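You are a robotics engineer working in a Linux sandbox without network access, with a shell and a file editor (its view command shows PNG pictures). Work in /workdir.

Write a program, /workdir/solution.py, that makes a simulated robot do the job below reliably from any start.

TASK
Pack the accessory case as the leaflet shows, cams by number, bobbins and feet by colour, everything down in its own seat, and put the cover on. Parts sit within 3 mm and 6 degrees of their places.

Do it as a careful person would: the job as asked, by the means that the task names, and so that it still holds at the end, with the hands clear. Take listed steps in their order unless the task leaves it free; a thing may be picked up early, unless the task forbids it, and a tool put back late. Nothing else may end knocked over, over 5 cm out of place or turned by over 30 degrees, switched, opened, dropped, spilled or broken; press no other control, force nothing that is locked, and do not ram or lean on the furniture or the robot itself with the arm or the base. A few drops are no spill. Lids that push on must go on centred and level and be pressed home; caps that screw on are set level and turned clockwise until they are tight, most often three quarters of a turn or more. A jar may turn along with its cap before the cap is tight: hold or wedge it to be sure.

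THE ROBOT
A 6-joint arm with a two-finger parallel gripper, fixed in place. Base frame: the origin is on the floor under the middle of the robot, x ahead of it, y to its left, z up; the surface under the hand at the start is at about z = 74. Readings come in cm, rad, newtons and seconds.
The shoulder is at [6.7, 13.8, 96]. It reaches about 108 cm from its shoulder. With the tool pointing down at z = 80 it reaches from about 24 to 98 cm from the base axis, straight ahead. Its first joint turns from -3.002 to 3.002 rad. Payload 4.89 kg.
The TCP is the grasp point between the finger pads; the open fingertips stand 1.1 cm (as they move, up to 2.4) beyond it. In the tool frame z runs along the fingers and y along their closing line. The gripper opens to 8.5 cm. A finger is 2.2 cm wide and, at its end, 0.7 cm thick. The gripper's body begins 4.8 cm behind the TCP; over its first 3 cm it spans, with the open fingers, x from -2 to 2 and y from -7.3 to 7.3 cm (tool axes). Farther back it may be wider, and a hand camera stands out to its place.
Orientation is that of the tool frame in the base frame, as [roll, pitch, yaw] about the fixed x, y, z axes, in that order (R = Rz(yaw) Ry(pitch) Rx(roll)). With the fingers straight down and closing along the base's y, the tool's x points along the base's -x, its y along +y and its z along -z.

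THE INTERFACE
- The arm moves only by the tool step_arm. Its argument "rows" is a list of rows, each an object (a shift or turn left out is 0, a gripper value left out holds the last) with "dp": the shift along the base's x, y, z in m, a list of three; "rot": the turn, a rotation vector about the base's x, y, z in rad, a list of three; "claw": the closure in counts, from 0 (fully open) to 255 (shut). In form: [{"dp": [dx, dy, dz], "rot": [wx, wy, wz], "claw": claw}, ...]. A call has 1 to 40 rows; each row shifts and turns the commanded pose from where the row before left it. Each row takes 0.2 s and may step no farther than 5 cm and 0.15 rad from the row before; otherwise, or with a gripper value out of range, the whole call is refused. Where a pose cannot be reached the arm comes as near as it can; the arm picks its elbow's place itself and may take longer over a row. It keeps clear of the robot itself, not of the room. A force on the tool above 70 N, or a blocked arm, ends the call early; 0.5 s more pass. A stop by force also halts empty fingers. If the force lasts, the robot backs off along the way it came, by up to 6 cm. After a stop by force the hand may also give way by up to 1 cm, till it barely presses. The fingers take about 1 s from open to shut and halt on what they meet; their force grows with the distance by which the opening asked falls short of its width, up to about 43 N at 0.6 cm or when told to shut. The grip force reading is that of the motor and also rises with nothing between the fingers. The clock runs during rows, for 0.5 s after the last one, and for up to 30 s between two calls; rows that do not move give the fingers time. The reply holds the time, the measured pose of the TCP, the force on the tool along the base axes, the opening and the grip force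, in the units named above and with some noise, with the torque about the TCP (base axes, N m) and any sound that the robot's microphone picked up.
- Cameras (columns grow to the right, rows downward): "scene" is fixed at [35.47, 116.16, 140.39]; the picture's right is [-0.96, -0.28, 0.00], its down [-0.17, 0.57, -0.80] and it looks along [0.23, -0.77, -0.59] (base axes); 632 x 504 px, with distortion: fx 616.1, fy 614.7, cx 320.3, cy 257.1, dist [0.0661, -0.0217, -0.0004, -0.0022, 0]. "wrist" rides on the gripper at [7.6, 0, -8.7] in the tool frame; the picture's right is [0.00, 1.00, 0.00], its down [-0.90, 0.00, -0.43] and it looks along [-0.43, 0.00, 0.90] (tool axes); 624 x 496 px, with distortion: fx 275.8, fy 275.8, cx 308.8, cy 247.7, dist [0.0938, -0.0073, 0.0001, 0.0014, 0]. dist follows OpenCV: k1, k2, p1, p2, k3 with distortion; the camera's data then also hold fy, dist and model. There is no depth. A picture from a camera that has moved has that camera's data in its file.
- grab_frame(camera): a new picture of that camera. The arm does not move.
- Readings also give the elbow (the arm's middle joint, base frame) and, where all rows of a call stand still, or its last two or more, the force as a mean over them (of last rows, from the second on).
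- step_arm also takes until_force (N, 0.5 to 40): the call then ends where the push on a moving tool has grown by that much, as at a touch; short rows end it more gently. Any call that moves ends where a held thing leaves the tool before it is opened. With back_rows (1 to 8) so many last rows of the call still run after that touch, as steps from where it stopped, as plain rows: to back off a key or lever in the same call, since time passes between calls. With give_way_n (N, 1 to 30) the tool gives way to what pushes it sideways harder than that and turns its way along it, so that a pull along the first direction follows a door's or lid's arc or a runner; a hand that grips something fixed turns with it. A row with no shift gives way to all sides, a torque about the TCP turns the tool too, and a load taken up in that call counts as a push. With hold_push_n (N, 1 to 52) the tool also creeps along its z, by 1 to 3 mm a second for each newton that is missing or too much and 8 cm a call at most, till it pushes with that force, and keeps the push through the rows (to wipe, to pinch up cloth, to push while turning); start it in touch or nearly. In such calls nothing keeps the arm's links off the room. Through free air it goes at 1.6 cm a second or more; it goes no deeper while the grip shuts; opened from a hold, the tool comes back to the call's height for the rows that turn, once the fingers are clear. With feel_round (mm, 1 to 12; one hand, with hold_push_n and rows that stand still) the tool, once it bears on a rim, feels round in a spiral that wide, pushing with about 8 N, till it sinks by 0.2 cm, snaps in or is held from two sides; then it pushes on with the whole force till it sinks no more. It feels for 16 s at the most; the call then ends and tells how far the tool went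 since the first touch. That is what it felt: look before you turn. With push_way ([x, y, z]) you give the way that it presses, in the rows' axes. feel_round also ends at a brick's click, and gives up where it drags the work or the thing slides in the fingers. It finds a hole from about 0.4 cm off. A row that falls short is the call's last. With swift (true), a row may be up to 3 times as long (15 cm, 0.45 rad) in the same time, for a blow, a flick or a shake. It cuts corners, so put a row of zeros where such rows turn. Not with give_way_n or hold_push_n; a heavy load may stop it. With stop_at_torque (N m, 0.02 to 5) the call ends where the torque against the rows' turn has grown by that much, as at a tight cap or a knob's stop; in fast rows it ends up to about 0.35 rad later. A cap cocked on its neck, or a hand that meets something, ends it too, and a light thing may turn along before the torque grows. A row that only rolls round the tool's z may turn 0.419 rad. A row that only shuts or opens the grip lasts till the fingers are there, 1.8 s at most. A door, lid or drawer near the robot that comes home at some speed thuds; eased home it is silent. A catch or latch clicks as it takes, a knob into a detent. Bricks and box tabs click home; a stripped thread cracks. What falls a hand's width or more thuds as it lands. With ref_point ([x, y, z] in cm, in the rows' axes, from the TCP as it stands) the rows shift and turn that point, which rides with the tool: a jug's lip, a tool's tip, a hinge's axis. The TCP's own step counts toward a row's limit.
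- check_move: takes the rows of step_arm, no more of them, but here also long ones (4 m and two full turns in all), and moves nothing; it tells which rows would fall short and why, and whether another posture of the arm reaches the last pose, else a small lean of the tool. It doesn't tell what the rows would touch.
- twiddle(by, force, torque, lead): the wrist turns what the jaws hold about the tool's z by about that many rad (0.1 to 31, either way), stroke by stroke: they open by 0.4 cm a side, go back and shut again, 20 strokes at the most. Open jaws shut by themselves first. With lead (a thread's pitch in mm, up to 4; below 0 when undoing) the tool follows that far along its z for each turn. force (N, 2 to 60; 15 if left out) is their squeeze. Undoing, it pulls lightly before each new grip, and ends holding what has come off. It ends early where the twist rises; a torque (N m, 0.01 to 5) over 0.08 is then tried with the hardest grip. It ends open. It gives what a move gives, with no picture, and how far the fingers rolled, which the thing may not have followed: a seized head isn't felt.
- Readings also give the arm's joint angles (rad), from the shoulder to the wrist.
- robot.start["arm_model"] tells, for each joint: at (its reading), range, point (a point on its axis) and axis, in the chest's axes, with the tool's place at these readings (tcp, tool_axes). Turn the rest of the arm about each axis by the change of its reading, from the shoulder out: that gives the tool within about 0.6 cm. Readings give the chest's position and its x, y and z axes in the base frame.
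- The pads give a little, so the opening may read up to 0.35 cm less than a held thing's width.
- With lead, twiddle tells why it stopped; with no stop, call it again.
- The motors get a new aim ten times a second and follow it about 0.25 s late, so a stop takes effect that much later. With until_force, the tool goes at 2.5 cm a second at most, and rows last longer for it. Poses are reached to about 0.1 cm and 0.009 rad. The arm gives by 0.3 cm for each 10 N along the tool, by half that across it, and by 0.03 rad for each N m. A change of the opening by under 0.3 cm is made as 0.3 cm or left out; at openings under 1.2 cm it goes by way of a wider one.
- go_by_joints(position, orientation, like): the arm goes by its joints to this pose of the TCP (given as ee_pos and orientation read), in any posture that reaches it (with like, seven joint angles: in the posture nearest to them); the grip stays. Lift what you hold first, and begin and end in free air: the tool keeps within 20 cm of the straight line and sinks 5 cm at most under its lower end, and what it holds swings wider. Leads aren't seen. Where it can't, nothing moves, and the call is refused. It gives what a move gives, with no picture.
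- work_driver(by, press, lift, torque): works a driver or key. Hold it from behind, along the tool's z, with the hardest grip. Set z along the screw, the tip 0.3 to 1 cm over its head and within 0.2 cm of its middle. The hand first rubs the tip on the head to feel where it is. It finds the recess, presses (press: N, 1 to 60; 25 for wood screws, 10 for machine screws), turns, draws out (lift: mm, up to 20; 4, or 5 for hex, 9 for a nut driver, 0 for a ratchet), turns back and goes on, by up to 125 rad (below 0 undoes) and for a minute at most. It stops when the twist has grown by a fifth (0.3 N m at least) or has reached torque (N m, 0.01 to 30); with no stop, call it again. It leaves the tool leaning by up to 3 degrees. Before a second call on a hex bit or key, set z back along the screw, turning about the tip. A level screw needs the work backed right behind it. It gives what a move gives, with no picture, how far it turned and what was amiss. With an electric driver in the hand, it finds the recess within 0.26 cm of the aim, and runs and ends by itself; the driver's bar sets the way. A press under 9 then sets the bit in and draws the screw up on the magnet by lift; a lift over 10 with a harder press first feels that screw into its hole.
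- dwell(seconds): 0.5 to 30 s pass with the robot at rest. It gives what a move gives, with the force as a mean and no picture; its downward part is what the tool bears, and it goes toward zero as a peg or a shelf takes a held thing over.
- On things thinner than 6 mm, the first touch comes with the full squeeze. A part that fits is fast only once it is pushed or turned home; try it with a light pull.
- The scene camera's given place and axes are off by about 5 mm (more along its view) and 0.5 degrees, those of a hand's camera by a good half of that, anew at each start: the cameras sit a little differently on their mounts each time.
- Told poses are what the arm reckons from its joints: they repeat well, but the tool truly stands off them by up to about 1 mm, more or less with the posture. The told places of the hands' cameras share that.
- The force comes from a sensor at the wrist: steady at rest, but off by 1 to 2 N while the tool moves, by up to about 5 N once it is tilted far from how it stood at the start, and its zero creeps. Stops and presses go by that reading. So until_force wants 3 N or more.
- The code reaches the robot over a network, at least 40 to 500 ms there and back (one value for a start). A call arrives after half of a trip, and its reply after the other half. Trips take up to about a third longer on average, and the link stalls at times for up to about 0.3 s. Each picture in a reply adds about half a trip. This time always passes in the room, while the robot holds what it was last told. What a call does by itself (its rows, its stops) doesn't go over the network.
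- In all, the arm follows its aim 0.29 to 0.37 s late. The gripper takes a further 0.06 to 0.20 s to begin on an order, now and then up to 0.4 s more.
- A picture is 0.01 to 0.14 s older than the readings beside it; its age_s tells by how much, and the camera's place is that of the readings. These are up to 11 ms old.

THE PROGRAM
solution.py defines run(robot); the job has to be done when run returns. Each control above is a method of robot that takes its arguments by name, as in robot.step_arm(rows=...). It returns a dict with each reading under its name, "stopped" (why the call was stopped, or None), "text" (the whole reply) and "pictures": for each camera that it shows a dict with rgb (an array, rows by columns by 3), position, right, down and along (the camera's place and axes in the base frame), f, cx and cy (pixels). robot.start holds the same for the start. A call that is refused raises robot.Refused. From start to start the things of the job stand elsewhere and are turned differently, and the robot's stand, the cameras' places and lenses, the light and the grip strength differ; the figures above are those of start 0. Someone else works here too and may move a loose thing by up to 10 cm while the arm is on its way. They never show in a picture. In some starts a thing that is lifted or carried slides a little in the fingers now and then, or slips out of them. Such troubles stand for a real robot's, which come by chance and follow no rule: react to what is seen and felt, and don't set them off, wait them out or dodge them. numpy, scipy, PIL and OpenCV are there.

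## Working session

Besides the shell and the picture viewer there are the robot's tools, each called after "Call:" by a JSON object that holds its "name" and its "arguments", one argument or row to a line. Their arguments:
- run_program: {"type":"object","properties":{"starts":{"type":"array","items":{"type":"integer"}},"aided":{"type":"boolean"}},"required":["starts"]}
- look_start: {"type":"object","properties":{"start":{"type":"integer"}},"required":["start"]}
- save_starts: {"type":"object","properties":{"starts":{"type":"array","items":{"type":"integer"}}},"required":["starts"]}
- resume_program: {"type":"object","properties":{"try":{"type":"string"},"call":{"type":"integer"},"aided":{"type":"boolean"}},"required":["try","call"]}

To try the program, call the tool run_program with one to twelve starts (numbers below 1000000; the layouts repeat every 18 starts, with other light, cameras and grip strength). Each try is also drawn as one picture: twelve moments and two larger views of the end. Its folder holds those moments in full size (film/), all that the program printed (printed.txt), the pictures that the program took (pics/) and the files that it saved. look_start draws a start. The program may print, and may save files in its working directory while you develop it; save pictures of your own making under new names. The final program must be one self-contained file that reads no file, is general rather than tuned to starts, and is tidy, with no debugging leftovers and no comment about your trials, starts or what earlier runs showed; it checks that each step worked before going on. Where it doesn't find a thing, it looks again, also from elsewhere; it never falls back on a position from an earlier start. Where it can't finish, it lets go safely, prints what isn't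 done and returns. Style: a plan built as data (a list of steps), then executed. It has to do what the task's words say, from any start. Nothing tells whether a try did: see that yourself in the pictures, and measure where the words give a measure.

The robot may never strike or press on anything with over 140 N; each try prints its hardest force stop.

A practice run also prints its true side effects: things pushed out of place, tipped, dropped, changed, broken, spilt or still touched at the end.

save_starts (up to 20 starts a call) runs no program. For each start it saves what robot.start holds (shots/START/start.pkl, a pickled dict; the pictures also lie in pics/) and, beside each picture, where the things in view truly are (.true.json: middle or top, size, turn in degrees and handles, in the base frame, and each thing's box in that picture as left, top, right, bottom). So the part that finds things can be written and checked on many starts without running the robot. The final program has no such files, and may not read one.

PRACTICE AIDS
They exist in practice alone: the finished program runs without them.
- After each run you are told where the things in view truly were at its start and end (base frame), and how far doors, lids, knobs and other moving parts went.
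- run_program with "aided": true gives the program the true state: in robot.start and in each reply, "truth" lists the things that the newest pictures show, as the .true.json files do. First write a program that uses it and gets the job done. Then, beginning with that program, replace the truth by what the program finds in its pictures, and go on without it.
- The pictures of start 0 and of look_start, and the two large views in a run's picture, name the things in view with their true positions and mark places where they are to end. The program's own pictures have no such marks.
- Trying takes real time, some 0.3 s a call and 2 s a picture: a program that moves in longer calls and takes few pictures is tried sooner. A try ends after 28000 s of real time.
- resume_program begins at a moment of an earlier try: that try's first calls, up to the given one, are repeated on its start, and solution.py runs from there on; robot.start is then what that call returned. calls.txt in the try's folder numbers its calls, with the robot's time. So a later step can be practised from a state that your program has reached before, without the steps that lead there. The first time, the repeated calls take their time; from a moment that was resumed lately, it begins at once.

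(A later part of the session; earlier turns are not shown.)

```bash
cd /workdir && cat src/p5_world.py src/p6_finder.py
```

```text
# --------------------------------------------------------------------------------------- the room

class World:
    """What is known of the bench: things maps a name to a shape and its pose."""

    TRAVEL_HEIGHT = 6.4

    def __init__(self, arm):
        self.arm = arm
        self.things, self.skins, self.changes = {}, {}, 0

    def put(self, name, shape, T):
        self.changes += 1
        self.things[name] = (shape, T)
        skin = carry(T, shape.skin)
        self.skins[name] = (skin, skin.min(0), skin.max(0))

    def drop(self, name):
        self.changes += 1
        self.things.pop(name, None)
        self.skins.pop(name, None)

    def move_tray(self, T):
        """Give the tray a new pose; what lies on it goes along."""
        change = T @ inv(self.pose("tray"))
        for name in [name for name, (_, P) in self.things.items() if name in KINDS and self.over_tray(P[:3, 3], 0)]:
            self.put(name, KINDS[name].shape, change @ self.pose(name))
        self.put("tray", TRAY, T)

    def pose(self, name):
        return self.things[name][1]

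    def others(self, *skip):
        return [thing for name, thing in self.things.items() if name not in skip]

    def over_tray(self, point, radius):
        return (abs(carry(inv(self.pose("tray")), point)) - TRAY.vertices.max(0))[:2].max() < radius

    def floors(self, point, radius):
        """The heights of the tray, the board and the table, as far as they lie within a radius of a point."""
        board = self.pose("board")
        outside = (abs(carry(inv(board), point)) - BOARD.vertices.max(0))[:2].max()
        shown = [(self.pose("tray")[2, 3], self.over_tray(point, radius)),
                 (board[2, 3], outside < radius and not self.over_tray(point, -radius)),
                 (board[2, 3] - BOARD_HEIGHT, outside > -radius)]
        return [height for height, near in shown if near]

    def clearance(self, body, T, skip=(), far=3.0):
        """How far a shape at this pose is from the table and the things, up to far."""
        tips = carry(T, body.vertices)
        low, high = tips.min(0) - far, tips.max(0) + far
        least = min(far, tips[:, 2].min() - self.pose("board")[2, 3] + BOARD_HEIGHT)
        near = [np.zeros((0, 3))]
        for name, (shape, P) in self.things.items():
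            skin, skin_low, skin_high = self.skins[name]
            if name in skip or (skin_low > high).any() or (skin_high < low).any():
                continue
            close = tips[((tips > skin_low - far) & (tips < skin_high + far)).all(1)]
            if len(close):
                least = min(least, shape.distance(carry(inv(P), close)).min())
            near.append(skin[((skin > low) & (skin < high)).all(1)])
        near = carry(inv(T), np.vstack(near))
        for solid in body.solids:
            close = near[((near > solid.points.min(0) - least) & (near < solid.points.max(0) + least)).all(1)]
            if len(close):
                least = min(least, solid.distance(close).min())
        return float(least)

    def reaches(self, tool, near=None):
        """The joint angles for this pose, if the wrist and the forearm then keep off the furniture."""
        joints = self.arm.solve(tool, near)
        if joints is not None:
            points = self.arm.forward(joints)[1]
            points = np.vstack([np.linspace(points[2], points[3], 4), points[4:]])
            tall = [thing for name, thing in self.things.items() if name in FURNITURE or name == "cover"]
            if all(shape.distance(carry(inv(T), points)).min() > 8 for shape, T in tall):
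                return joints
        return None

    def viewpoints(self, target, distance, azimuth, slope, mount, skip=()):
        """Poses of the open hand from which the camera sees the target, those nearest the wished direction first."""
        options = [(abs(aside) + 1.5 * abs(tip) + lean + 0.04 * back, azimuth + aside, slope + tip, lean, distance + back)
                   for aside in np.arange(-12, 12) * np.pi / 12 for tip in (0, -0.25, 0.25, 0.5)
                   for lean in (0, 0.25, 0.5) for back in (0, 6, 14) if lean - 0.1 < slope + tip < 1.1]
        around = target + 1.3 * np.array([X, -X, Y, -Y, Z]) + Z * 0.4
        for _, az, slope, lean, distance in sorted(options):
            R = turn(Z * az) @ turn(-Y * (max(0.0, slope - 0.42) + lean)) @ DOWN
            eye = target - distance * np.array([np.sin(slope) * np.cos(az), np.sin(slope) * np.sin(az), -np.cos(slope)])
            tool = pose(eye - R @ mount[:3, 3], R)
            if (np.allclose(self.raised(tool, OPEN_GAP), tool) and self.clearance(hand_shape(OPEN_GAP), tool) > 2.5
                    and self.reaches(tool) is not None
                    and not any(shape.hides(carry(inv(T), around), carry(inv(T), eye), 0).any()
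                                for shape, T in self.others("board", "tray", *skip))):
                yield tool

    def raised(self, tool, gap, load=None, extra=0.0):
        """The pose lifted till the hand and its load, a (shape, pose in the tool frame), pass over all parts."""
        bodies = [(hand_shape(gap), np.eye(4))] + ([load] if load else [])
        lowest = min(carry(tool @ hold, shape.vertices)[:, 2].min() for shape, hold in bodies)
        return shifted(tool, Z * max(0, self.pose("board")[2, 3] + self.TRAVEL_HEIGHT + extra - lowest))

    def route(self, goal, gap, load=None):
        """Poses that lead up, across and down to the goal."""
        start, first, last = self.arm.aim, self.arm.joints, self.reaches(goal)
        if last is None:
            raise Trouble("the place is out of reach")
        bodies = [(hand_shape(gap), np.eye(4))] + ([load] if load else [])

        def room(T):
            return min(self.clearance(shape, T @ hold) for shape, hold in bodies)

        shift = goal[:3, 3] - start[:3, 3]
        n = int(max(norm(shift) / 3.5, abs(last - first)[3:].sum() / 0.13,
                    norm(rotvec(goal[:3, :3] @ start[:3, :3].T)) / 0.1)) + 1
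        shares = np.cumsum(np.minimum(1, 0.5 * np.minimum(np.arange(1, n + 3), np.arange(n + 2, 0, -1))))
        across = [pose(start[:3, 3] + s * shift, self.arm.forward(first + s * (last - first))[0][:3, :3])
                  for s in shares[:-1] / shares[-1]]
        preferred = 5 if load is None and norm(shift) > 12 else 0
        for extra in sorted((0, 1.5, 3, 5, 7, 10, 14, 19), key=lambda extra: extra != preferred):
            way = [self.raised(T, gap, load, extra) for T in [start] + across + [goal]]
            wanted = min(1.5, 0.8 * room(way[0]), 0.8 * room(way[-1]))
            if all(room(T) >= wanted for T in way):
                legs = [(a, b) for a, b in zip([start] + way, way + [goal]) if not np.allclose(a, b)]
                poses = [T for a, b in legs for T in line(a, b, 2.5 if norm((b - a)[:2, 3]) < 0.1 else 4.5)] or [goal]
                joints = first
                for T in poses:
                    joints = None if joints is None else self.reaches(T, joints)
                if joints is not None:
                    return poses
        raise Trouble("there is no free way")


# --------------------------------------------------------------------------------- finding things

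def likeness(seen, paint, hue=0.17, light=0.4):
    """How well tones suit a paint that may lie in shade or be paled by glare (0 to 1)."""
    own = tones(PAINTS[paint])
    share = np.clip(seen[..., :2] @ own[:2] / (own[:2] @ own[:2] + 1e-3), 0.65, 1.1)
    brighter = (seen[..., 2] - own[2]) / 0.6
    return np.exp(-0.5 * (norm(seen[..., :2] - share[..., None] * own[:2]) / hue) ** 2
                  - 0.5 * ((brighter - np.clip(brighter, -light, light / 2)) / 0.3) ** 2)


def about_middle(kind, T, x):
    """The pose T, shifted by x[:3] and turned by x[3:6] about the thing's middle."""
    middle = carry(T, kind.shape.middle)
    return pose(middle + x[:3], turn(x[3:6])) @ shifted(T, -middle)


class Finder:
    """Finds the things in pictures of the hand camera."""

    SURE, FAIR, LIKELY = 0.5, 0.42, 0.33

    def __init__(self, world):
        self.world = world
        self.balance = np.ones(3)

    def set_balance(self, views):
        """Take the colour cast from the tray's plate."""
        bare = carry(self.world.pose("tray"), corners(np.arange(-10, 10, 0.5), (-2.0, 1.7, 5.8), (0,)))
        seen = np.vstack([view.sample(view.pixels(bare[view.sees(bare)])) for view in views])
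        self.balance = np.array(PAINTS["plate"]) / np.median(seen, 0)

    def study(self, view):
        """Note the picture's tones under even light, and how unlike the floor around it each pixel is."""
        if view.tones is not None:
            return
        seen = tones(view.rgb * self.balance)
        size = seen.shape[1::-1]
        small = cv2.resize(seen, None, fx=0.25, fy=0.25, interpolation=cv2.INTER_AREA)
        mat = view.area(self.world.pose("board"), 15.0, 39.5, (0,))
        board = view.area(self.world.pose("board"), 15.6, 40.1, (-BOARD_HEIGHT, 0))
        floors = (("wood", ~mat), ("mat", board), ("plate", view.area(self.world.pose("tray"), 10.7, 6.7, (0,))))
        distance, light = np.full(seen.shape[:2], 9, np.float32), np.zeros(seen.shape[:2], np.float32)
        for paint, mask in floors:
            own = tones(PAINTS[paint])
            floor, scale = np.zeros_like(small) + own, np.array([0.1, 0.1, 0.5])
            inside = cv2.resize(mask.astype(np.float32), small.shape[1::-1], interpolation=cv2.INTER_AREA)
            for _ in range(3):
                weight = (inside * np.exp(-0.5 * norm((small - floor) / scale) ** 2))[..., None].astype(np.float32)
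                floor = ((cv2.GaussianBlur(weight * small, (0, 0), 4) + 1e-3 * own)
                         / (cv2.GaussianBlur(weight, (0, 0), 4)[..., None] + 1e-3))
                scale = np.array([0.06, 0.06, 0.2])
            floor = cv2.resize(floor, size)
            off = seen - floor
            here = np.hypot(norm(off[..., :2]) / 0.11, off[..., 2] / np.where(off[..., 2] < 0, 0.42, 0.25))
            distance[mask] = np.minimum(distance, here)[mask]
            light[mask] = np.clip(floor[..., 2] - own[2], -0.45, 0.2)[mask]
        view.tones = seen - light[..., None] * Z.astype(np.float32)
        view.unusual = distance ** 4 / (distance ** 4 + 1)
        rim = board & ~mat
        view.unusual[rim] *= 1 - 0.7 * likeness(view.tones[rim], "wood", 0.2, 1.2)

    def open_pixels(self, view, name):
        """1 where the picture shows neither the hand nor a known thing other than the one named."""
        if view.free[0] != (name, self.world.changes):
            view.free = ((name, self.world.changes), self.mask(view, name))
        return view.free[1]

    def mask(self, view, name):
        mask = np.ones(view.rgb.shape[:2], np.uint8)
        for solid in hand_shape(view.gap, False).solids:
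            view.shade(mask, carry(view.tool, solid.points), 0)
        for other, (shape, T) in self.world.things.items():
            if other == "tray":
                patches = [solid for solid in shape.solids[1:] if solid.paint != "plate"]
                rim = np.zeros_like(mask)
                for solid, value in zip(shape.solids, (1, 0)):
                    view.shade(rim, carry(T, solid.points), value)
                mask[rim > 0] = 0
                for solid in patches:
                    view.shade(mask, carry(T, solid.points), 0)
            elif other not in (name, "board"):
                for points in ([shape.skin] if shape.radius > 5 else [solid.points for solid in shape.solids]):
                    view.shade(mask, carry(T, points), 0)
        return cv2.erode(mask, np.ones((7, 7))).astype(np.float32)

    def evidence(self, kind, view):
        """For each of the kind's paints: up to 1 where a pixel shows it, down to -1 where it shows the floor."""
        self.study(view)
        free = self.open_pixels(view, kind.name)
        return np.stack([free * (view.unusual * (0.8 + 1.2 * likeness(view.tones, paint, 0.22, 0.8)) - 1)
                         for paint in kind.shape.paints], -1).astype(np.float32)

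    def spots(self, kind, evidence):
        """Places where the kind's colours show, the strongest first."""
        found, board = [], self.world.pose("board")
        weights = np.sqrt(list(kind.shape.paints.values()))
        for view, maps in evidence.items():
            scale = view.focal[0] / (view.camera[2, 3] - board[2, 3])
            blurred = cv2.GaussianBlur(np.maximum(maps, 0), (0, 0), 0.45 * kind.shape.radius * scale)
            strength = np.exp(np.average(np.log(np.atleast_3d(blurred) + 0.005), -1, weights))
            peaks = (strength == ndimage.maximum_filter(strength, 15)) & (strength > 0.025)
            for v, u in np.argwhere(peaks):
                ray = view.ray((u, v))
                reach = (board[2, 3] + 0.7 * kind.shape.middle[2] - view.camera[2, 3]) / min(ray[2], -0.01)
                spot = view.camera[:3, 3] + reach * ray
                x, y, _ = carry(inv(board), spot)
                if reach < 55 and -50 < x < 32 and abs(y) < 60:
                    found.append((strength[v, u], spot))
        return [spot for _, spot in sorted(found, key=lambda item: -item[0])]

    def witnesses(self, kind, views, point):
        """The pictures that show a place best."""
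        around = point + 0.6 * kind.shape.radius * np.array([X, -X, Y, -Y, 0 * Z, 0.5 * Z])
        others = self.world.others(kind.name, "board", "tray")
        worth = [view.sees(around, others).mean() ** 3 * 30 / norm(point - view.camera[:3, 3]) for view in views]
        return [views[k] for k in np.argsort(worth)[::-1][:3] if worth[k] > 0.3 * max(worth) > 0.02]

    def attitudes(self, kind, anyhow):
        """Poses with the middle over the origin: at rest on the floor or, with anyhow, turned every way."""
        if anyhow:
            k = np.arange(60)
            height = 1 - (k + 0.5) / 30
            downs = np.c_[np.sqrt(1 - height ** 2) * np.cos(2.4 * k), np.sqrt(1 - height ** 2) * np.sin(2.4 * k), height]
            if kind.round:
                downs = [(0, np.sin(a), -np.cos(a)) for a in np.arange(0, 3.0 if kind.flip is None else 1.6, 0.26)]
        for rest in kind.rests(downs if anyhow else kind.downs):
            count = 1 if kind.round and abs(rest[2, 2]) > 0.99 else 16 if anyhow else 24
            for yaw in np.arange(count) * 2 * np.pi / count:
                yield pose(R=turn(Z * yaw)) @ rest

    def levels(self, kind, point, radius):
        """The heights at which the kind can rest about a point."""
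        levels = self.world.floors(point, radius)
        return levels + [self.world.pose("board")[2, 3] + kind.stand] * (kind.stand > 0)

    def guesses(self, kind, evidence, views, spot, anyhow):
        """The poses near a spot whose outlines cover the kind's colours best."""
        shape, half = kind.shape, 22
        cell = shape.radius / (half - 2)
        steps = np.arange(-19, 20) * 1.5 * cell
        levels = self.levels(kind, spot, 3)
        places = corners(spot[0] + steps, spot[1] + steps, min(levels) + np.arange(0, 3.7, 0.3) if anyhow else levels)
        frames = []
        for view in views:
            along = unit(spot - view.camera[:3, 3])
            right = unit(np.cross(view.camera[:3, 1], along))
            back = inv(pose(view.camera[:3, 3], np.c_[right, np.cross(along, right), along]))
            depth = norm(spot - view.camera[:3, 3])
            across = np.arange(-3 * half, 3 * half + 1) * cell
            uv = view.pixels(carry(inv(back), np.stack(np.broadcast_arrays(across, across[:, None], depth), -1)))
            patch = view.sample(uv, evidence[view]) * view.inside(uv)[..., None]
            frames.append((patch.astype(np.float32), back, depth / cell))

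        def flat(points, back, focal):
            points = carry(back, points)
            return points[:, :2] / points[:, 2:] * focal

        found, lookups, colours = [], {}, list(shape.paints)
        for attitude in self.attitudes(kind, anyhow):
            height = round(carry(attitude, shape.middle)[2], 1)
            T, total = shifted(attitude, spot - Z * height), 0
            for k, (patch, back, focal) in enumerate(frames):
                look = np.zeros((2 * half + 1, 2 * half + 1, len(colours)), np.float32)
                for solid in sorted(shape.solids, key=lambda solid: -carry(back @ T, solid.middle)[2]):
                    fill(look, flat(solid.points, back @ T, focal) + half,
                         [float(paint == solid.paint) for paint in colours])
                if (k, height) not in lookups:
                    at = np.clip(flat(places + Z * height, back, focal).round() + 2 * half, 0, 4 * half).astype(int)
                    lookups[k, height] = at[:, 1] * (4 * half + 1) + at[:, 0]
                total = total + cv2.matchTemplate(patch, look, cv2.TM_CCORR).ravel()[lookups[k, height]]
            found.append((total.max(), shifted(attitude, places[total.argmax()])))
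        best = []
        for worth, T in sorted(found, key=lambda item: -item[0]):
            if worth <= 0 or len(best) == (8 if anyhow else 5):
                break
            if all(kind.difference(T, other)[1] > 0.45 for other in best):
                best.append(T)
        return best

    def fit(self, kind, views, T, spread, reaches):
        others = self.world.others(kind.name, "board", "tray")
        x, share, count = fit_edges([Sighting(view, kind.shape, lambda x, view=view: (view.camera, about_middle(kind, T, x)), others)
                                     for view in views], spread, reaches)
        return about_middle(kind, T, x), share * min(1, count / (25 * len(views)))

    def outline(self, kind, view, T):
        """A picture of the thing at this pose that holds the numbers of its paints, from 1."""
        self.study(view)
        label = np.zeros(view.rgb.shape[:2], np.uint8)
        for solid in sorted(kind.shape.solids, key=lambda solid: -norm(carry(T, solid.middle) - view.camera[:3, 3])):
            view.shade(label, carry(T, solid.points), list(kind.shape.paints).index(solid.paint) + 1)
        return label

    def contrast(self, kind, views, T):
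        """How much more unlike the floor the pictures are inside the thing's outline than just outside it."""
        marks = []
        for view in views:
            inside, free = np.minimum(self.outline(kind, view, T), 1), self.open_pixels(view, kind.name)
            around = cv2.dilate(inside, np.ones((13, 13))) - cv2.dilate(inside, np.ones((5, 5)))
            if (inside * free).sum() > 10:
                marks.append(np.average(view.unusual, weights=inside * free) - (view.unusual * free)[around > 0].mean())
        return max(0.0, np.mean(marks)) if marks else 0.0

    def colour(self, kind, views, T):
        """How well the colours inside the thing's outline suit its paints (0 to 1)."""
        marks = []
        for view in views:
            label = self.outline(kind, view, T)
            for solid in hand_shape(view.gap, False).solids:
                view.shade(label, carry(view.tool, solid.points), 0)
            mark = count = 0
            for k, paint in enumerate(kind.shape.paints):
                seen = view.tones[cv2.erode((label == k + 1).astype(np.uint8), np.ones((3, 3))) > 0]
                if len(seen) > 8:
                    lit = seen[np.argsort(seen[:, 2])[len(seen) * 4 // 10:len(seen) * 9 // 10]].mean(0)
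                    mark, count = mark + len(seen) ** 0.5 * likeness(lit, paint), count + len(seen) ** 0.5
            if count:
                marks.append(mark / count)
        return (max(marks) + np.mean(marks)) / 2 if marks else 0.0

    def read_numeral(self, kind, views, T):
        """The pose turned about its own z so that the number is where the pictures show it."""
        x, y, z = kind.numeral
        rings = np.array([carry(T, circle(0, 0, z, np.hypot(x, y) + dr, 72)) for dr in (-0.2, -0.1, 0, 0.1, 0.2)])
        ink = np.zeros(72)
        for view in views:
            seen = view.sees(rings.reshape(-1, 3)).reshape(5, 72)
            if seen.any():
                light = np.log(view.sample(view.pixels(rings))[..., 1] + 12)
                ink += (seen * np.clip(abs(light - np.median(light[seen])) - 0.1, 0, 0.5)).sum(0)
        peak = ndimage.gaussian_filter1d(ink, 3, mode="wrap").argmax()
        return T @ pose(R=turn(Z * ((peak + 0.5) * np.pi / 36 - np.arctan2(y, x))))

    def window_suits(self, kind, views, T):
        """False where the pictures show a foot's sole with a window that it should not have, or without its own."""
        marks = []
        for view in views:
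            eye = carry(inv(T), view.camera[:3, 3])
            points = corners((-0.33, 0.33), (-1.28, -0.78, -0.25), (0.26 if eye[2] > 0 else -0.01,))
            if abs(unit(eye)[2]) > 0.35 and (view.sees(carry(T, points)) & ~kind.shape.hides(points, eye, -0.01)).all():
                seen = view.sample(view.pixels(carry(T, points)), view.tones).reshape(2, 3, 3)
                marks.append(norm(seen[:, 1] - (seen[:, 0] + seen[:, 2]) / 2).mean())
        return not marks or (np.mean(marks) > 0.07) == kind.window

    def agreement(self, kind, views, T, share):
        """How well a pose agrees with the pictures (0 to 1), given the share of its edges that they show."""
        on_tray = self.world.over_tray(carry(T, kind.shape.middle), 0.5)
        colour = self.colour(kind, views, T)
        score = (share * colour * (share if on_tray else self.contrast(kind, views, T))) ** 0.5 * share ** 0.25
        return score * (1 if kind.window is None or self.window_suits(kind, views, T) else 0.5)

    def track(self, kind, views, T, reaches=(6, 4, 3, 2, 1.5), yaw=0.15):
        """Fit a pose that is nearly right, at the same height. Returns it and its agreement."""
        T, share = self.fit(kind, views, T, [0.3, 0.3, FIXED, FIXED, FIXED, yaw], reaches)
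        return T, self.agreement(kind, views, T, share)

    def refine(self, kind, views, T, anyhow=False):
        """Fit a rough pose to the pictures. Returns it and its agreement."""
        tilt = 0.3 if anyhow else FIXED
        T, share = self.fit(kind, views, T, [0.5, 0.5, 0.4 if len(views) > 1 else FIXED, tilt, tilt, 0.3], (5, 4, 3, 2))
        if kind.numeral and T[2, 2] > 0.7:
            T = self.read_numeral(kind, views, T)
        bottom = carry(T, kind.shape.vertices)[:, 2].min()
        level = min(self.levels(kind, carry(T, kind.shape.middle), 1), key=lambda level: abs(level - bottom))
        resting = abs(level - bottom) < 0.3 and not anyhow
        T = shifted(T, Z * (level - bottom) * resting)
        T, share = self.fit(kind, views, T, [0.3, 0.3, FIXED if resting else 0.2, tilt, tilt, 0.2], (3, 2, 1.5))
        return T, self.agreement(kind, views, T, share) * (1 if resting else 0.9)

    def findings(self, kind, views, near, anyhow):
        """The best pose and its agreement at each of the likeliest places, or at those near a point."""
        evidence = {view: self.evidence(kind, view) for view in views}
        spots, tried = self.spots(kind, evidence), []
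        if near is not None:
            spots = [spot for spot in spots if norm((spot - near)[:2]) < 4] + [near]
        for spot in spots:
            if len(tried) < 5 and all(norm(spot - other) > kind.shape.radius for other in tried):
                tried.append(spot)
                witnesses = self.witnesses(kind, views, spot)
                guesses = self.guesses(kind, evidence, witnesses, spot, anyhow) if witnesses else []
                if guesses:
                    yield max((self.refine(kind, witnesses, T, anyhow) for T in guesses), key=lambda found: found[1])

    def search(self, kind, views, near=None, anyhow=False):
        """The kind's likeliest pose in the pictures, and how well it agrees with them."""
        best = (None, 0.0)
        for number, found in enumerate(self.findings(kind, views, near, anyhow)):
            best = max(best, found, key=lambda found: found[1])
            if best[1] > self.SURE and number > 0:
                break
        return best

    def leads(self, kind, views):
        """The places that are worth a closer look, the best first."""
        found = sorted(self.findings(kind, views, None, False), key=lambda found: -found[1])
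        return [carry(T, kind.shape.middle) for T, score in found[:3] if score > 0.2]

    def is_bare(self, views, points):
        """Whether the picture that shows some points of the floor best shows nothing but floor there."""
        views = [view for view in views if view.sees(points, self.world.others("board")).all()]
        if not views:
            return False
        view = min(views, key=lambda view: norm(points[0] - view.camera[:3, 3]))
        self.study(view)
        return (view.sample(view.pixels(points), view.unusual) > 0.5).sum() < 2
```

```bash
cd /workdir && cat src/p7_planner.py src/p8_packer.py; cat tail_log.py tail_a.py
```

```text
# ------------------------------------------------------------------------------- choosing a grip

@dataclass
class Transfer:
    """One grip that takes a thing to a goal.

    hold: the thing's pose in the tool frame. opening: the fingers' gap on the way down to it.
    goal: its pose at the end, in the frame of the thing named by onto.
    """
    grip: Grip
    hold: np.ndarray
    opening: float
    goal: np.ndarray
    onto: str


def grasps(grip):
    """Tool poses in the thing's frame, in all directions about the closing line."""
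    for y in circle(0, 0, 0, 1, 24, -np.pi / 24, 47 * np.pi / 24) if grip.axis is None else (grip.axis, -grip.axis):
        for k in range(24):
            z = turn(y * k * np.pi / 12) @ -Z
            yield pose(grip.point + z * (grip.depth - tip_reach(grip.width)), np.c_[np.cross(y, z), y, z])


class Planner:
    RELEASE = 0.55
    ALL_ROUND = np.arange(24) * np.pi / 12
    SHIFTS = sorted(itertools.product((0, -0.3, 0.3, -0.6, 0.6, -0.9, 0.9), (0, 0.15, 0.3, 0.45, 0.6, 0.75)),
                    key=lambda shift: norm(np.array(shift)))

    def __init__(self, world):
        self.world, self.risks = world, {}

    def options(self, kind, T, goal, most_lean):
        """(cost, grip, tool pose in the thing's frame, goal) for the grips that suit both attitudes."""
        for end, (number, grip) in itertools.product(kind.twins(goal), enumerate(kind.grips)):
            ups = np.array([T[2, :3], end[2, :3]])
            bottoms = (kind.shape.vertices @ ups.T).min(0)
            tips = corners((-PAD_HALF, PAD_HALF), (-grip.width / 2 - 0.8, grip.width / 2 + 0.8), (tip_reach(grip.width),))
            for G in grasps(grip):
                leans, slants = np.arccos(np.clip(-ups @ G[:3, 2], -1, 1)), abs(ups @ G[:3, 1])
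                if leans.max() > most_lean or slants.max() > 0.6:
                    continue
                cost = leans ** 2 @ (1, 1.5) + 3 * slants @ slants + 0.3 * number
                cost += 0.02 * norm(rotvec(inv(self.world.arm.aim) @ T @ G))
                placed = ((dx * dx + dz * dz, G @ pose((dx, 0, -dz))) for dx, dz in self.SHIFTS if dz < grip.depth)
                placed = (item for item in placed if ((carry(item[1], tips) @ ups.T).min(0) > bottoms + 0.12).all())
                for extra, H in itertools.islice(placed, 5):
                    yield cost + 0.4 * extra, grip, H, end

    def risk(self, tool, gap, load=None, skip=()):
        """A cost for how near the hand comes to things, here and on its way down; infinite where it cannot come."""
        key = (tuple(tool.round(2).ravel()), gap, skip)
        if key not in self.risks:
            risk = np.inf
            if all(self.world.reaches(T) is not None for T in (self.world.raised(tool, gap, load), tool)):
                risk = 0
                for up, wanted in ((0, 0.25), (1.0, 0.65), (3.0, 0.65)):
                    room = self.world.clearance(hand_shape(gap), shifted(tool, Z * up), skip, wanted)
                    risk += 0.4 * (1 - room / wanted) ** 2 if room > 0.12 else np.inf
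                    if risk == np.inf:
                        break
            self.risks[key] = risk
        return self.risks[key]

    def transfer(self, kind, goal, onto, most_lean, spins):
        """The best transfer to a goal, which may be turned about the vertical by one of the spins; or None."""
        T, base = self.world.pose(kind.name), self.world.pose(onto)
        best, least = None, np.inf
        for cost, grip, G, end in sorted(self.options(kind, T, base @ goal, most_lean), key=lambda item: item[0]):
            if cost >= least:
                break
            hold = inv(G)
            if hand_shape(grip.width + 0.3).distance(carry(hold, kind.shape.skin)).min() < 0.08:
                continue
            risk, opening = np.inf, None
            for gap in np.minimum(OPEN_GAP, grip.width + np.array([1.4, 1.0, 0.65])):
                if risk > 0.05 and self.risk(T @ G, gap) < risk:
                    risk, opening = self.risk(T @ G, gap), gap
            ends = [about_middle(kind, end, np.r_[0, 0, 0, Z * spin]) for spin in spins]
            for spin, end in sorted(((0.02 * norm(rotvec(inv(T) @ end)), end) for end in ends), key=lambda item: item[0]):
                if cost + risk + spin >= least:
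                    break
                total = cost + risk + spin + self.risk(end @ G, grip.width + self.RELEASE, (kind.shape, hold), (kind.name,))
                if total < least:
                    best, least = Transfer(grip, hold, opening, inv(base) @ end, onto), total - 0.03
        return best

    def plan(self, kind, spots):
        """The transfer to the kind's seat or else, to take it anew, to a better rest at one of the free spots."""
        T, self.risks = self.world.pose(kind.name), {}
        found = self.transfer(kind, kind.seat, "tray", 0.6, self.ALL_ROUND if kind.spins else [0])
        nearly = turn(unit(swing(-Z, -T[2, :3])) * kind.rocks * (abs(T[2, 2]) < 0.5)) @ -Z
        for rest, spot in itertools.product(kind.rests([nearly] + kind.downs[1:]), spots):
            if found:
                break
            goal, spins = shifted(rest, spot), self.ALL_ROUND
            if rest[2, 2] < 0.5:
                # A thing that still lies is easiest to stand up with its top toward the robot.
                outward = self.world.pose("board")[:3, :3].T @ carry(self.world.pose("board"), spot)
                towards = np.arctan2(-outward[1], -outward[0]) - np.arctan2(rest[1, 2], rest[0, 2])
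                goal, spins = about_middle(kind, goal, np.r_[0, 0, 0, Z * towards]), (0, -0.26, 0.26)
            apart, angle = kind.difference(T, self.world.pose("board") @ goal)
            if apart > 4 or angle > 0.4:
                found = self.transfer(kind, goal, "board", 1.15, spins)
        if not found:
            raise Trouble("no grip fits")
        return found


# ------------------------------------------------------------------------------ looking and finding

class Scout:
    """Moves the camera about and keeps the world up to date. doubts maps a thing to be found anew to a hint."""

    SURVEYS = [(0.0, 0.3, [(-13, -28), (-13, 0), (-13, 28), (8, 30), (8, 0), (8, -30)]),
               (0.7, 0.45, [(10, -30), (14, -10), (8, 12), (5, 34), (-10, 36), (-24, 20), (-10, 8), (-24, -5), (-12, -28)])]

    def __init__(self, robot):
        self.robot, self.arm = robot, Arm(robot)
        self.world = World(self.arm)
        self.finder = Finder(self.world)
        self.told_mount = self.mount = inv(self.arm.tool) @ View(robot.start["pictures"]["wrist"]).camera
        self.overview, self.doubts, self.load = [], {}, None

    def look(self):
        view = View(self.robot.grab_frame(camera="wrist")["pictures"]["wrist"])
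        view.attach(view.camera @ inv(self.told_mount), self.arm.gap, self.mount)
        return view

    def travel(self, goal):
        self.arm.go(self.world.route(goal, self.arm.gap, self.load))

    def look_at(self, target, distance, directions, skip=()):
        """Pictures of a place from about these (azimuth, slope) directions, as far as the arm gets there."""
        views = []
        for azimuth, slope in directions:
            for tool in itertools.islice(self.world.viewpoints(target, distance, azimuth, slope, self.mount, skip), 12):
                if all(norm((tool @ self.mount - view.camera)[:3, 3]) > 0.3 * distance for view in views):
                    try:
                        self.travel(tool)
                    except Trouble:
                        continue
                    if self.arm.gap < OPEN_GAP - 0.5:
                        self.arm.fingers(OPEN_GAP)
                    views.append(self.look())
                    break
        return views

    def survey(self, azimuth, slope, spots):
        board = self.world.pose("board")
        return [view for spot in spots
                for view in self.look_at(carry(board, (*spot, 0)), 32, [(heading(board) + azimuth, slope)])]

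    def furnish(self, board):
        self.world.put("board", BOARD, board)
        for name, (shape, at) in FURNITURE.items():
            self.world.put(name, shape, board @ pose((*at, -BOARD_HEIGHT)))

    def fit_flat(self, shape, T, views, reaches, others=(), spread=1.0):
        """Fit a big thing that stands level. Returns its pose, the share of its edges found, and their number."""
        sightings = [Sighting(view, shape, lambda x, view=view: (view.camera, T @ twist(x)), others) for view in views]
        x, share, count = fit_edges(sightings, [spread, spread, FIXED, FIXED, FIXED, 0.1 * spread], reaches)
        return T @ twist(x), share, count

    def spot_tray(self):
        """Find the tray roughly, in the fixed camera's picture or else with the hand camera swung round."""
        views, home = [View(self.robot.start["pictures"]["scene"])], self.arm.aim
        for swing_by in (0.0, 0.5, 1.0, -0.5, None):
            score, tray = find_from_above(views, TRAY, TABLE + BOARD_HEIGHT + TRAY_HEIGHT, 0, "mat", home[:3, 3], 0.5,
                                          np.arange(0, 2 * np.pi, 0.1))
            if score > 0.5:
                self.world.put("tray", TRAY, tray)
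                self.furnish(tray @ pose((0, 5.5, -TRAY_HEIGHT), turn(Z * np.pi / 2)))
                return
            if swing_by is not None:
                self.arm.move(pose(R=turn(Z * swing_by)) @ home, 3)
                views = [self.look()]
        raise Trouble("the tray is not to be seen")

    def find_board(self, views):
        tray, board = self.world.pose("tray"), self.world.pose("board")
        height = tray[2, 3] - TRAY_HEIGHT
        _, rough = find_from_above(views, BOARD, height, 0, "wood", tray[:3, 3], 1.0,
                                   heading(board) + np.arange(-0.3, 0.31, 0.03))
        fits = [self.fit_flat(BOARD, shifted(T, Z * (height - T[2, 3])), views, (14, 10, 6, 4, 3, 2),
                              self.world.others("board", *FURNITURE)) for T in (board, rough) if T is not None]
        self.furnish(max(fits, key=lambda fit: fit[1])[0])

    def find_cover(self, views):
        """Returns whether the pictures show the cover on the board."""
        shape, board = KINDS["cover"].shape, self.world.pose("board")
        screens = [self.world.things[name] for name in FURNITURE]
        _, rough = find_from_above(views, shape, board[2, 3], 6.6, "mat", board[:3, 3], 0.5,
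                                   np.arange(0, np.pi, 0.05), screens)
        starts = [rough, self.world.pose("cover") if "cover" in self.world.things else None]
        fits = [self.fit_flat(shape, shifted(T, Z * (board[2, 3] - T[2, 3])), views, (14, 10, 6, 4, 3, 2), screens)
                for T in starts if T is not None]
        T, share, _ = max(fits, key=lambda fit: fit[1], default=(None, 0, 0))
        if share > 0.4:
            self.world.put("cover", shape, T)
        return share > 0.4

    def calibrate(self):
        """Look at the tray from all round, to find its exact place and the camera's true place on the hand."""
        for tilt in (0.0, 0.3):
            tray = self.world.pose("tray")
            views = self.look_at(tray[:3, 3], 24, [(heading(tray) + azimuth + tilt, slope) for azimuth, slope in
                                                   ((0.1, 0.3), (0.8, 0.7), (1.57, 0.15), (2.3, 0.7), (3.1, 0.3))])
            _, tray = find_from_above(views, TRAY, tray[2, 3], 0, "mat", tray[:3, 3], 0.4,
                                      heading(tray) + np.arange(-0.6, 0.61, 0.03))
            if len(views) > 2 and tray is not None:
                sightings = [Sighting(view, TRAY, lambda x, view=view: (view.camera @ twist(x[6:]), tray @ twist(x)),
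                                      self.world.others("board", "tray")) for view in views]
                x, share, _ = fit_edges(sightings, [1, 1, 0.5, FIXED, FIXED, 0.1] + [0.4] * 3 + [0.01] * 3,
                                        (12, 8, 6, 4, 3, 2, 2, 1.5))
                if share > 0.45:
                    self.mount = self.mount @ twist(x[6:])
                    self.world.put("tray", TRAY, tray @ twist(x))
                    return views
        raise Trouble("the tray's seats are not to be made out")

    def find_case(self):
        """Find the tray, the board and the cover."""
        self.spot_tray()
        views = self.survey(*self.SURVEYS[0])
        self.find_board(views)
        if not self.find_cover(views):
            self.doubts["cover"] = None
            self.seek(KINDS["cover"])
        close = self.calibrate()
        self.overview = views + close
        for view in self.overview:
            view.attach(view.tool, view.gap, self.mount)
        self.find_board(views)
        self.find_cover(self.overview)
        self.finder.set_balance(close)

    def find_parts(self):
        """Find the parts in the overview, the most distinct ones first; look closer where that leaves a doubt."""
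        for name in SEARCH_ORDER:
            kind = KINDS[name]
            T, score = self.finder.search(kind, self.overview)
            if score > Finder.LIKELY:
                self.world.put(name, kind.shape, T)
            if score < Finder.SURE:
                self.doubts[name] = carry(T, kind.shape.middle) if score > Finder.LIKELY else None
        for name in list(self.doubts):
            try:
                self.seek(KINDS[name])
            except Trouble as trouble:
                print(f"{name}: {trouble}")

    def inspect(self, kind, point):
        """Look closely at a place from two sides. Returns whether the thing is there."""
        outward = np.arctan2(point[1], point[0])
        views = self.look_at(point, 22, [(outward - 0.9, 0.5), (outward + 0.9, 0.5)], (kind.name,))
        T, score = self.finder.search(kind, views, point)
        if score < Finder.SURE + 0.1 and len(views) > 1:
            T, score = max((T, score), self.finder.search(kind, views, point, True), key=lambda found: found[1])
        if score > Finder.FAIR:
            self.world.put(kind.name, kind.shape, T)
        return score > Finder.FAIR

    def outlooks(self, hint):
        """Sets of new pictures: about the hint, then of the whole bench."""
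        if hint is not None:
            outward = np.arctan2(hint[1], hint[0])
            yield self.look_at(hint, 32, [(outward + 1.2, 0.25), (outward - 1.2, 0.25)])
        for survey in self.SURVEYS:
            yield self.survey(*survey)

    def seek(self, kind):
        """Find a thing that is in doubt."""
        hint = self.doubts[kind.name]
        if kind.name == "cover":
            found = any(self.find_cover(views) for views in self.outlooks(None))
        else:
            found = hint is not None and self.inspect(kind, hint) or any(
                self.inspect(kind, point) for views in self.outlooks(hint) for point in self.finder.leads(kind, views))
        if not found:
            raise Trouble("it is not to be found")
        del self.doubts[kind.name]

    def follow_tray(self, views, held=()):
        """Fit the tray anew, since it is loose; what is packed goes with it."""
        old = self.world.pose("tray")
        T, share, count = self.fit_flat(TRAY, old, views, (6, 4, 3, 2, 1.5),
                                        self.world.others("board", "tray") + list(held), 0.3)
        if share < 0.4 or count < 100:
            raise Trouble("the tray is not where it was")
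        self.world.move_tray(T)

    def free_spots(self, kind):
        """A few bare places on the board, in its frame, that are easy to reach and not far from the thing."""
        board, spots = self.world.pose("board"), []
        probe = turned((0.3, 4.5, 6, 4.5, None))
        disc = np.vstack([circle(0, 0, 0, r, 16) for r in (0.7, 1.8, 3.0)])
        thing = self.world.pose(kind.name)[:3, 3] if self.load is None else self.arm.tool[:3, 3]

        def effort(spot):
            point = carry(board, spot)
            return 0.25 * norm(point - thing) + abs(norm(point[:2]) - 68)

        for spot in sorted(corners(np.arange(-11, 10, 2), np.arange(-35, 36, 2), (0,)), key=effort):
            T = board @ pose(spot)
            if (all(norm(spot - other) > 9 for other in spots) and self.world.clearance(probe, T, (kind.name,), 0.2) > 0
                    and self.finder.is_bare(self.overview, carry(T, disc))):
                spots.append(spot)
                if len(spots) == 3:
                    break
        return spots


# ------------------------------------------------------------------------------------- the packer

class Packer(Scout):
    """Does the steps of the plan. load is the (shape, pose in the tool frame) of what the fingers hold."""

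    TRIES = 8
    OFFSETS = np.vstack([np.zeros((2, 3)), circle(0, 0, 0, 0.1, 6)[[0, 3, 1, 4, 2, 5]], circle(0, 0, 0, 0.2, 5)])

    def __init__(self, robot):
        super().__init__(robot)
        self.planner = Planner(self.world)

    def rise(self):
        self.arm.move(self.world.raised(self.arm.aim, self.arm.gap, self.load), 1.5)

    def in_seat(self, kind):
        apart, angle = kind.difference(self.world.pose(kind.name), self.world.pose("tray") @ kind.seat)
        return apart < 0.27 and angle < 0.09

    def pick(self, kind, transfer):
        """Take a thing; a picture before and after the fingers close tells that it is there and how it is held."""
        T, hold, grip = self.world.pose(kind.name), transfer.hold, transfer.grip
        self.arm.fingers(transfer.opening)
        self.travel(self.world.raised(T @ inv(hold), transfer.opening))
        seen, score = self.finder.track(kind, [self.look()], T)
        apart, angle = kind.difference(seen, T)
        if score < Finder.LIKELY or apart > 0.6 or angle > 0.25:
            raise Trouble("it is not where it was")
        T, tool = seen, seen @ inv(hold)
        self.world.put(kind.name, kind.shape, T)
        self.arm.move(shifted(tool, Z * (self.arm.aim - tool)[2, 3]))
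        self.arm.feel(tool, 6)
        if self.arm.tool[2, 3] - tool[2, 3] > 0.3:
            raise Trouble("the hand met something on its way down")
        self.arm.fingers(grip.width - grip.squeeze)
        view = self.look()
        seen, score = self.finder.track(kind, [view], gripped(kind, view.tool, T, hold), (4, 3, 2, 1.5), FIXED)
        if score < Finder.LIKELY or abs(self.arm.gap - grip.width + 0.15) > 0.4:
            self.arm.fingers(transfer.opening)
            raise Trouble("the fingers did not get it")
        self.load = (kind.shape, inv(view.tool) @ seen)
        self.world.drop(kind.name)
        self.arm.feel(shifted(self.arm.aim, Z * 1.0), 12)

    def follow_load(self, kind, grip, view):
        """Check in a picture that the thing is still held, and note how it has slid."""
        hold = self.load[1]
        pivot, down = carry(hold, grip.point), -view.tool[2, :3]

        def slid(x):
            return pose(pivot + x[0] * X + x[1] * Y + x[2] * down, turn(Y * x[3])) @ shifted(hold, -pivot)

        sighting = Sighting(view, kind.shape, lambda x: (view.camera, view.tool @ slid(x)))
        fits = [fit_edges([sighting], [0.03, 0.03, 0.4, 0.15], (4, 3, 2, 1.5), (0, 0, drop, tilt))
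                for drop, tilt in ((0, 0), (0.4, 0), (0.8, 0), (0.2, 0.2), (0.2, -0.2))]
        x, share, _ = max(fits, key=lambda fit: fit[1] - 0.05 * norm(fit[0]))
        if share < 0.35:
            raise Trouble("it has slipped in the fingers")
        if abs(x[2]) > 0.1 or abs(x[3]) > 0.06:
            self.load = (kind.shape, slid(x))

    def release(self, grip):
        self.arm.fingers(grip.width + Planner.RELEASE)
        self.load = None
        self.arm.feel(shifted(self.arm.aim, Z * 1.5), 12)
        self.rise()

    def insert(self, kind, transfer):
        """Lower the held thing into its seat by touch; where it stands on the rim, lift it and aim anew."""
        for offset in self.OFFSETS:
            view = self.look()
            self.follow_load(kind, transfer.grip, view)
            self.follow_tray([view], [(kind.shape, view.tool @ self.load[1])])
            goal = self.world.pose("tray") @ transfer.goal
            tool = shifted(goal @ inv(self.load[1]), offset)
            above = shifted(tool, Z * (kind.entry + 0.35))
            self.arm.move(shifted(tool, Z * max(kind.entry + 0.35, (self.arm.aim - tool)[2, 3])))
            if not self.arm.feel(above, 6):
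                self.arm.settle(above)
                self.arm.feel(shifted(self.arm.aim, -Z * (kind.entry + 0.6)), 7, 0.15)
                if self.arm.tool[2, 3] - tool[2, 3] < 0.2:
                    return goal
            self.arm.move(shifted(self.arm.aim, Z * max(0.5, (above - self.arm.aim)[2, 3] + 0.3)), 0.4)
        raise Trouble("it does not go into its seat")

    def place(self, kind, transfer):
        goal = self.world.pose(transfer.onto) @ transfer.goal
        self.travel(self.world.raised(goal @ inv(self.load[1]), self.arm.gap, self.load))
        if transfer.onto == "tray":
            goal = self.insert(kind, transfer)
        else:
            self.follow_load(kind, transfer.grip, self.look())
            self.arm.feel(shifted(goal @ inv(self.load[1]), -Z * 0.3), 4)
        self.world.put(kind.name, kind.shape, goal)
        self.doubts[kind.name] = carry(goal, kind.shape.middle)
        self.release(transfer.grip)
        if transfer.onto == "tray":
            view = self.look()
            self.follow_tray([view])
            seen, score = self.finder.track(kind, [view], self.world.pose(kind.name), (4, 3, 2, 1.5))
            if score > Finder.LIKELY:
                self.world.put(kind.name, kind.shape, seen)
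                if self.in_seat(kind):
                    del self.doubts[kind.name]

    def let_go(self, kind):
        """After a trouble: set down what may still be held, take the hand up, and doubt where the thing is."""
        known = kind.name in self.world.things
        self.doubts[kind.name] = carry(self.world.pose(kind.name), kind.shape.middle) if known else None
        if self.load is not None:
            board = self.world.pose("board")
            self.doubts[kind.name] = np.r_[self.arm.tool[:2, 3], board[2, 3] + 1]
            self.load = None
            self.arm.fingers(self.arm.gap + 1)
        self.rise()

    def pack(self, name):
        """Bring one thing to its seat, in as many goes as it takes."""
        kind = KINDS[name]
        for _ in range(self.TRIES):
            if name in self.doubts:
                self.seek(kind)
            if self.in_seat(kind):
                return
            try:
                transfer = self.planner.plan(kind, self.free_spots(kind))
                self.pick(kind, transfer)
                self.place(kind, transfer)
            except Trouble as trouble:
                print(f"{name}: {trouble}")
                self.let_go(kind)
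        raise Trouble("it would not go to its seat")


def gripped(kind, tool, T, hold):
    """The pose that a thing at T takes when the pads have centred it and turned its faces to theirs."""
    relative = inv(tool) @ T
    middle = carry(relative, kind.shape.middle)
    middle[1] = carry(hold, kind.shape.middle)[1]
    R = turn(Y * rotvec(relative[:3, :3] @ hold[:3, :3].T)[1]) @ hold[:3, :3]
    return tool @ pose(middle - R @ kind.shape.middle, R)


# DEV
import pickle, time, traceback
np.set_printoptions(precision=2, suppress=True, linewidth=200)
LOG = []
_print, OUT = print, []
def print(*a):
    OUT.append(' '.join(map(str, a)))
    if OUT[-1][:1] != ' ' and (':' in OUT[-1] or 'FAIL' in OUT[-1] or 'calls' in OUT[-1]): _print(OUT[-1][-900:])
class Spy:
    def __init__(s, robot):
        s.r = robot; s.start = robot.start; s.Refused = robot.Refused; s.n = 0; s.pics = 0
    def __getattr__(s, name):
        f = getattr(s.r, name)
        def g(**kw):
            r = f(**kw); s.n += 1
            if name == 'grab_frame': s.pics += 1
            elif VERBOSE > 1 or r.get('stopped') and 'until_force' not in kw or 'sound' in r and r['sound']:
                print('      call', s.n, len(kw.get('rows', ())), {k: v for k, v in kw.items() if k != 'rows'}, 't%.0f' % r['time'], np.array(r['ee_pos']), 'F', np.array(r['contact_force']), 'M', np.array(r['wrist_torque']), 'gap', r['finger_gap'], r['gripper_force'], r['stopped'], r.get('sound', ''))
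            return r
        return g
def trace(cls, name, show):
    f = getattr(cls, name)
    def g(self, *a, **k):
        t = time.process_time(); r = f(self, *a, **k); m = show(self, a, r)
        if m: print('   ', name, m, '[%d %.1fs]' % (SPY.n, time.process_time() - t))
        return r
    setattr(cls, name, g)
def ps(k, T): return '%s yaw %.1f tilt %.0f' % (carry(T, k.shape.middle), np.degrees(heading(T)), np.degrees(np.arccos(np.clip(T[2, 2], -1, 1))))
_look = Scout.look
def look(self):
    v = _look(self)
    LOG.append(dict(n=SPY.n, tool=v.tool, gap=v.gap, mount=self.mount, load=None if self.load is None else self.load[1], things={k: T for k, (_, T) in self.world.things.items()}, balance=self.finder.balance))
    return v
Scout.look = look
trace(Finder, 'search', lambda s, a, r: '%s %.2f %s %s' % (a[0].name, r[1], '' if r[0] is None else ps(a[0], r[0]), 'anyhow' if len(a) > 3 else ''))
trace(Finder, 'track', lambda s, a, r: '%s %.2f moved %s %.1f' % (a[0].name, r[1], (r[0] - a[2])[:2, 3], np.degrees(rotvec(inv(a[2]) @ r[0])[2])))
trace(Scout, 'fit_flat', lambda s, a, r: '%.2f n%d moved %s %.2f' % (r[1], r[2], (r[0] - a[1])[:2, 3], np.degrees(rotvec(inv(a[1]) @ r[0])[2])))
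trace(Planner, 'plan', lambda s, a, r: '%s onto %s open %.2f grip %s lean %.0f/%.0f' % (a[0].name, r.onto, r.opening, carry(r.hold, r.grip.point), *[np.degrees(angle_between((P @ inv(r.hold))[:3, 2], -Z)) for P in (s.world.pose(a[0].name), s.world.pose(r.onto) @ r.goal)]))
trace(Arm, 'feel', lambda s, a, r: r and 'stop %.2f short, F %s M %s' % ((s.tool - a[0])[2, 3], np.array(s.reading['contact_force']), np.array(s.reading['wrist_torque'])))
trace(Arm, 'settle', lambda s, a, r: 'miss %s' % ((s.tool - a[0])[:3, 3]))
trace(Arm, 'fingers', lambda s, a, r: s.reading['gripper_force'] > 3 and 'asked %.2f gap %.2f force %.0f F %s' % (a[0], s.gap, s.reading['gripper_force'], np.array(s.reading['contact_force'])))
_fit = fit_edges
def fit_edges(sightings, spread, reaches, x=None):
    r = _fit(sightings, spread, reaches, x)
    if len(spread) == 4 and (not any(x) or r[1] > FIRST[0] + .03):
        if not any(x): FIRST[0] = r[1]
        print('    hold', r[0], '%.2f n%d' % r[1:])
    if len(spread) == 12: print('    calibration', r[0], '%.2f' % r[1])
    return r
FIRST = [0]
def spied(robot, job):
    global SPY
    SPY = Spy(robot)
    try: job(SPY)
    except Exception: print(traceback.format_exc())
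    finally:
        pickle.dump(LOG, open('log.pkl', 'wb')); print('calls', SPY.n, 'pics', SPY.pics, 'cpu %.0f' % time.process_time()); open('trace.txt', 'w').write('\n'.join(OUT) + '\n')
VERBOSE = 1
def job(robot):
    p = Packer(robot); p.find_case(); p.find_parts()
    for n in PARTS:
        print(n, 't%.0f' % p.arm.reading['time'])
        try: p.pack(n)
        except Trouble as e: print('FAILED', n, e)
def run(robot): spied(robot, job)
```

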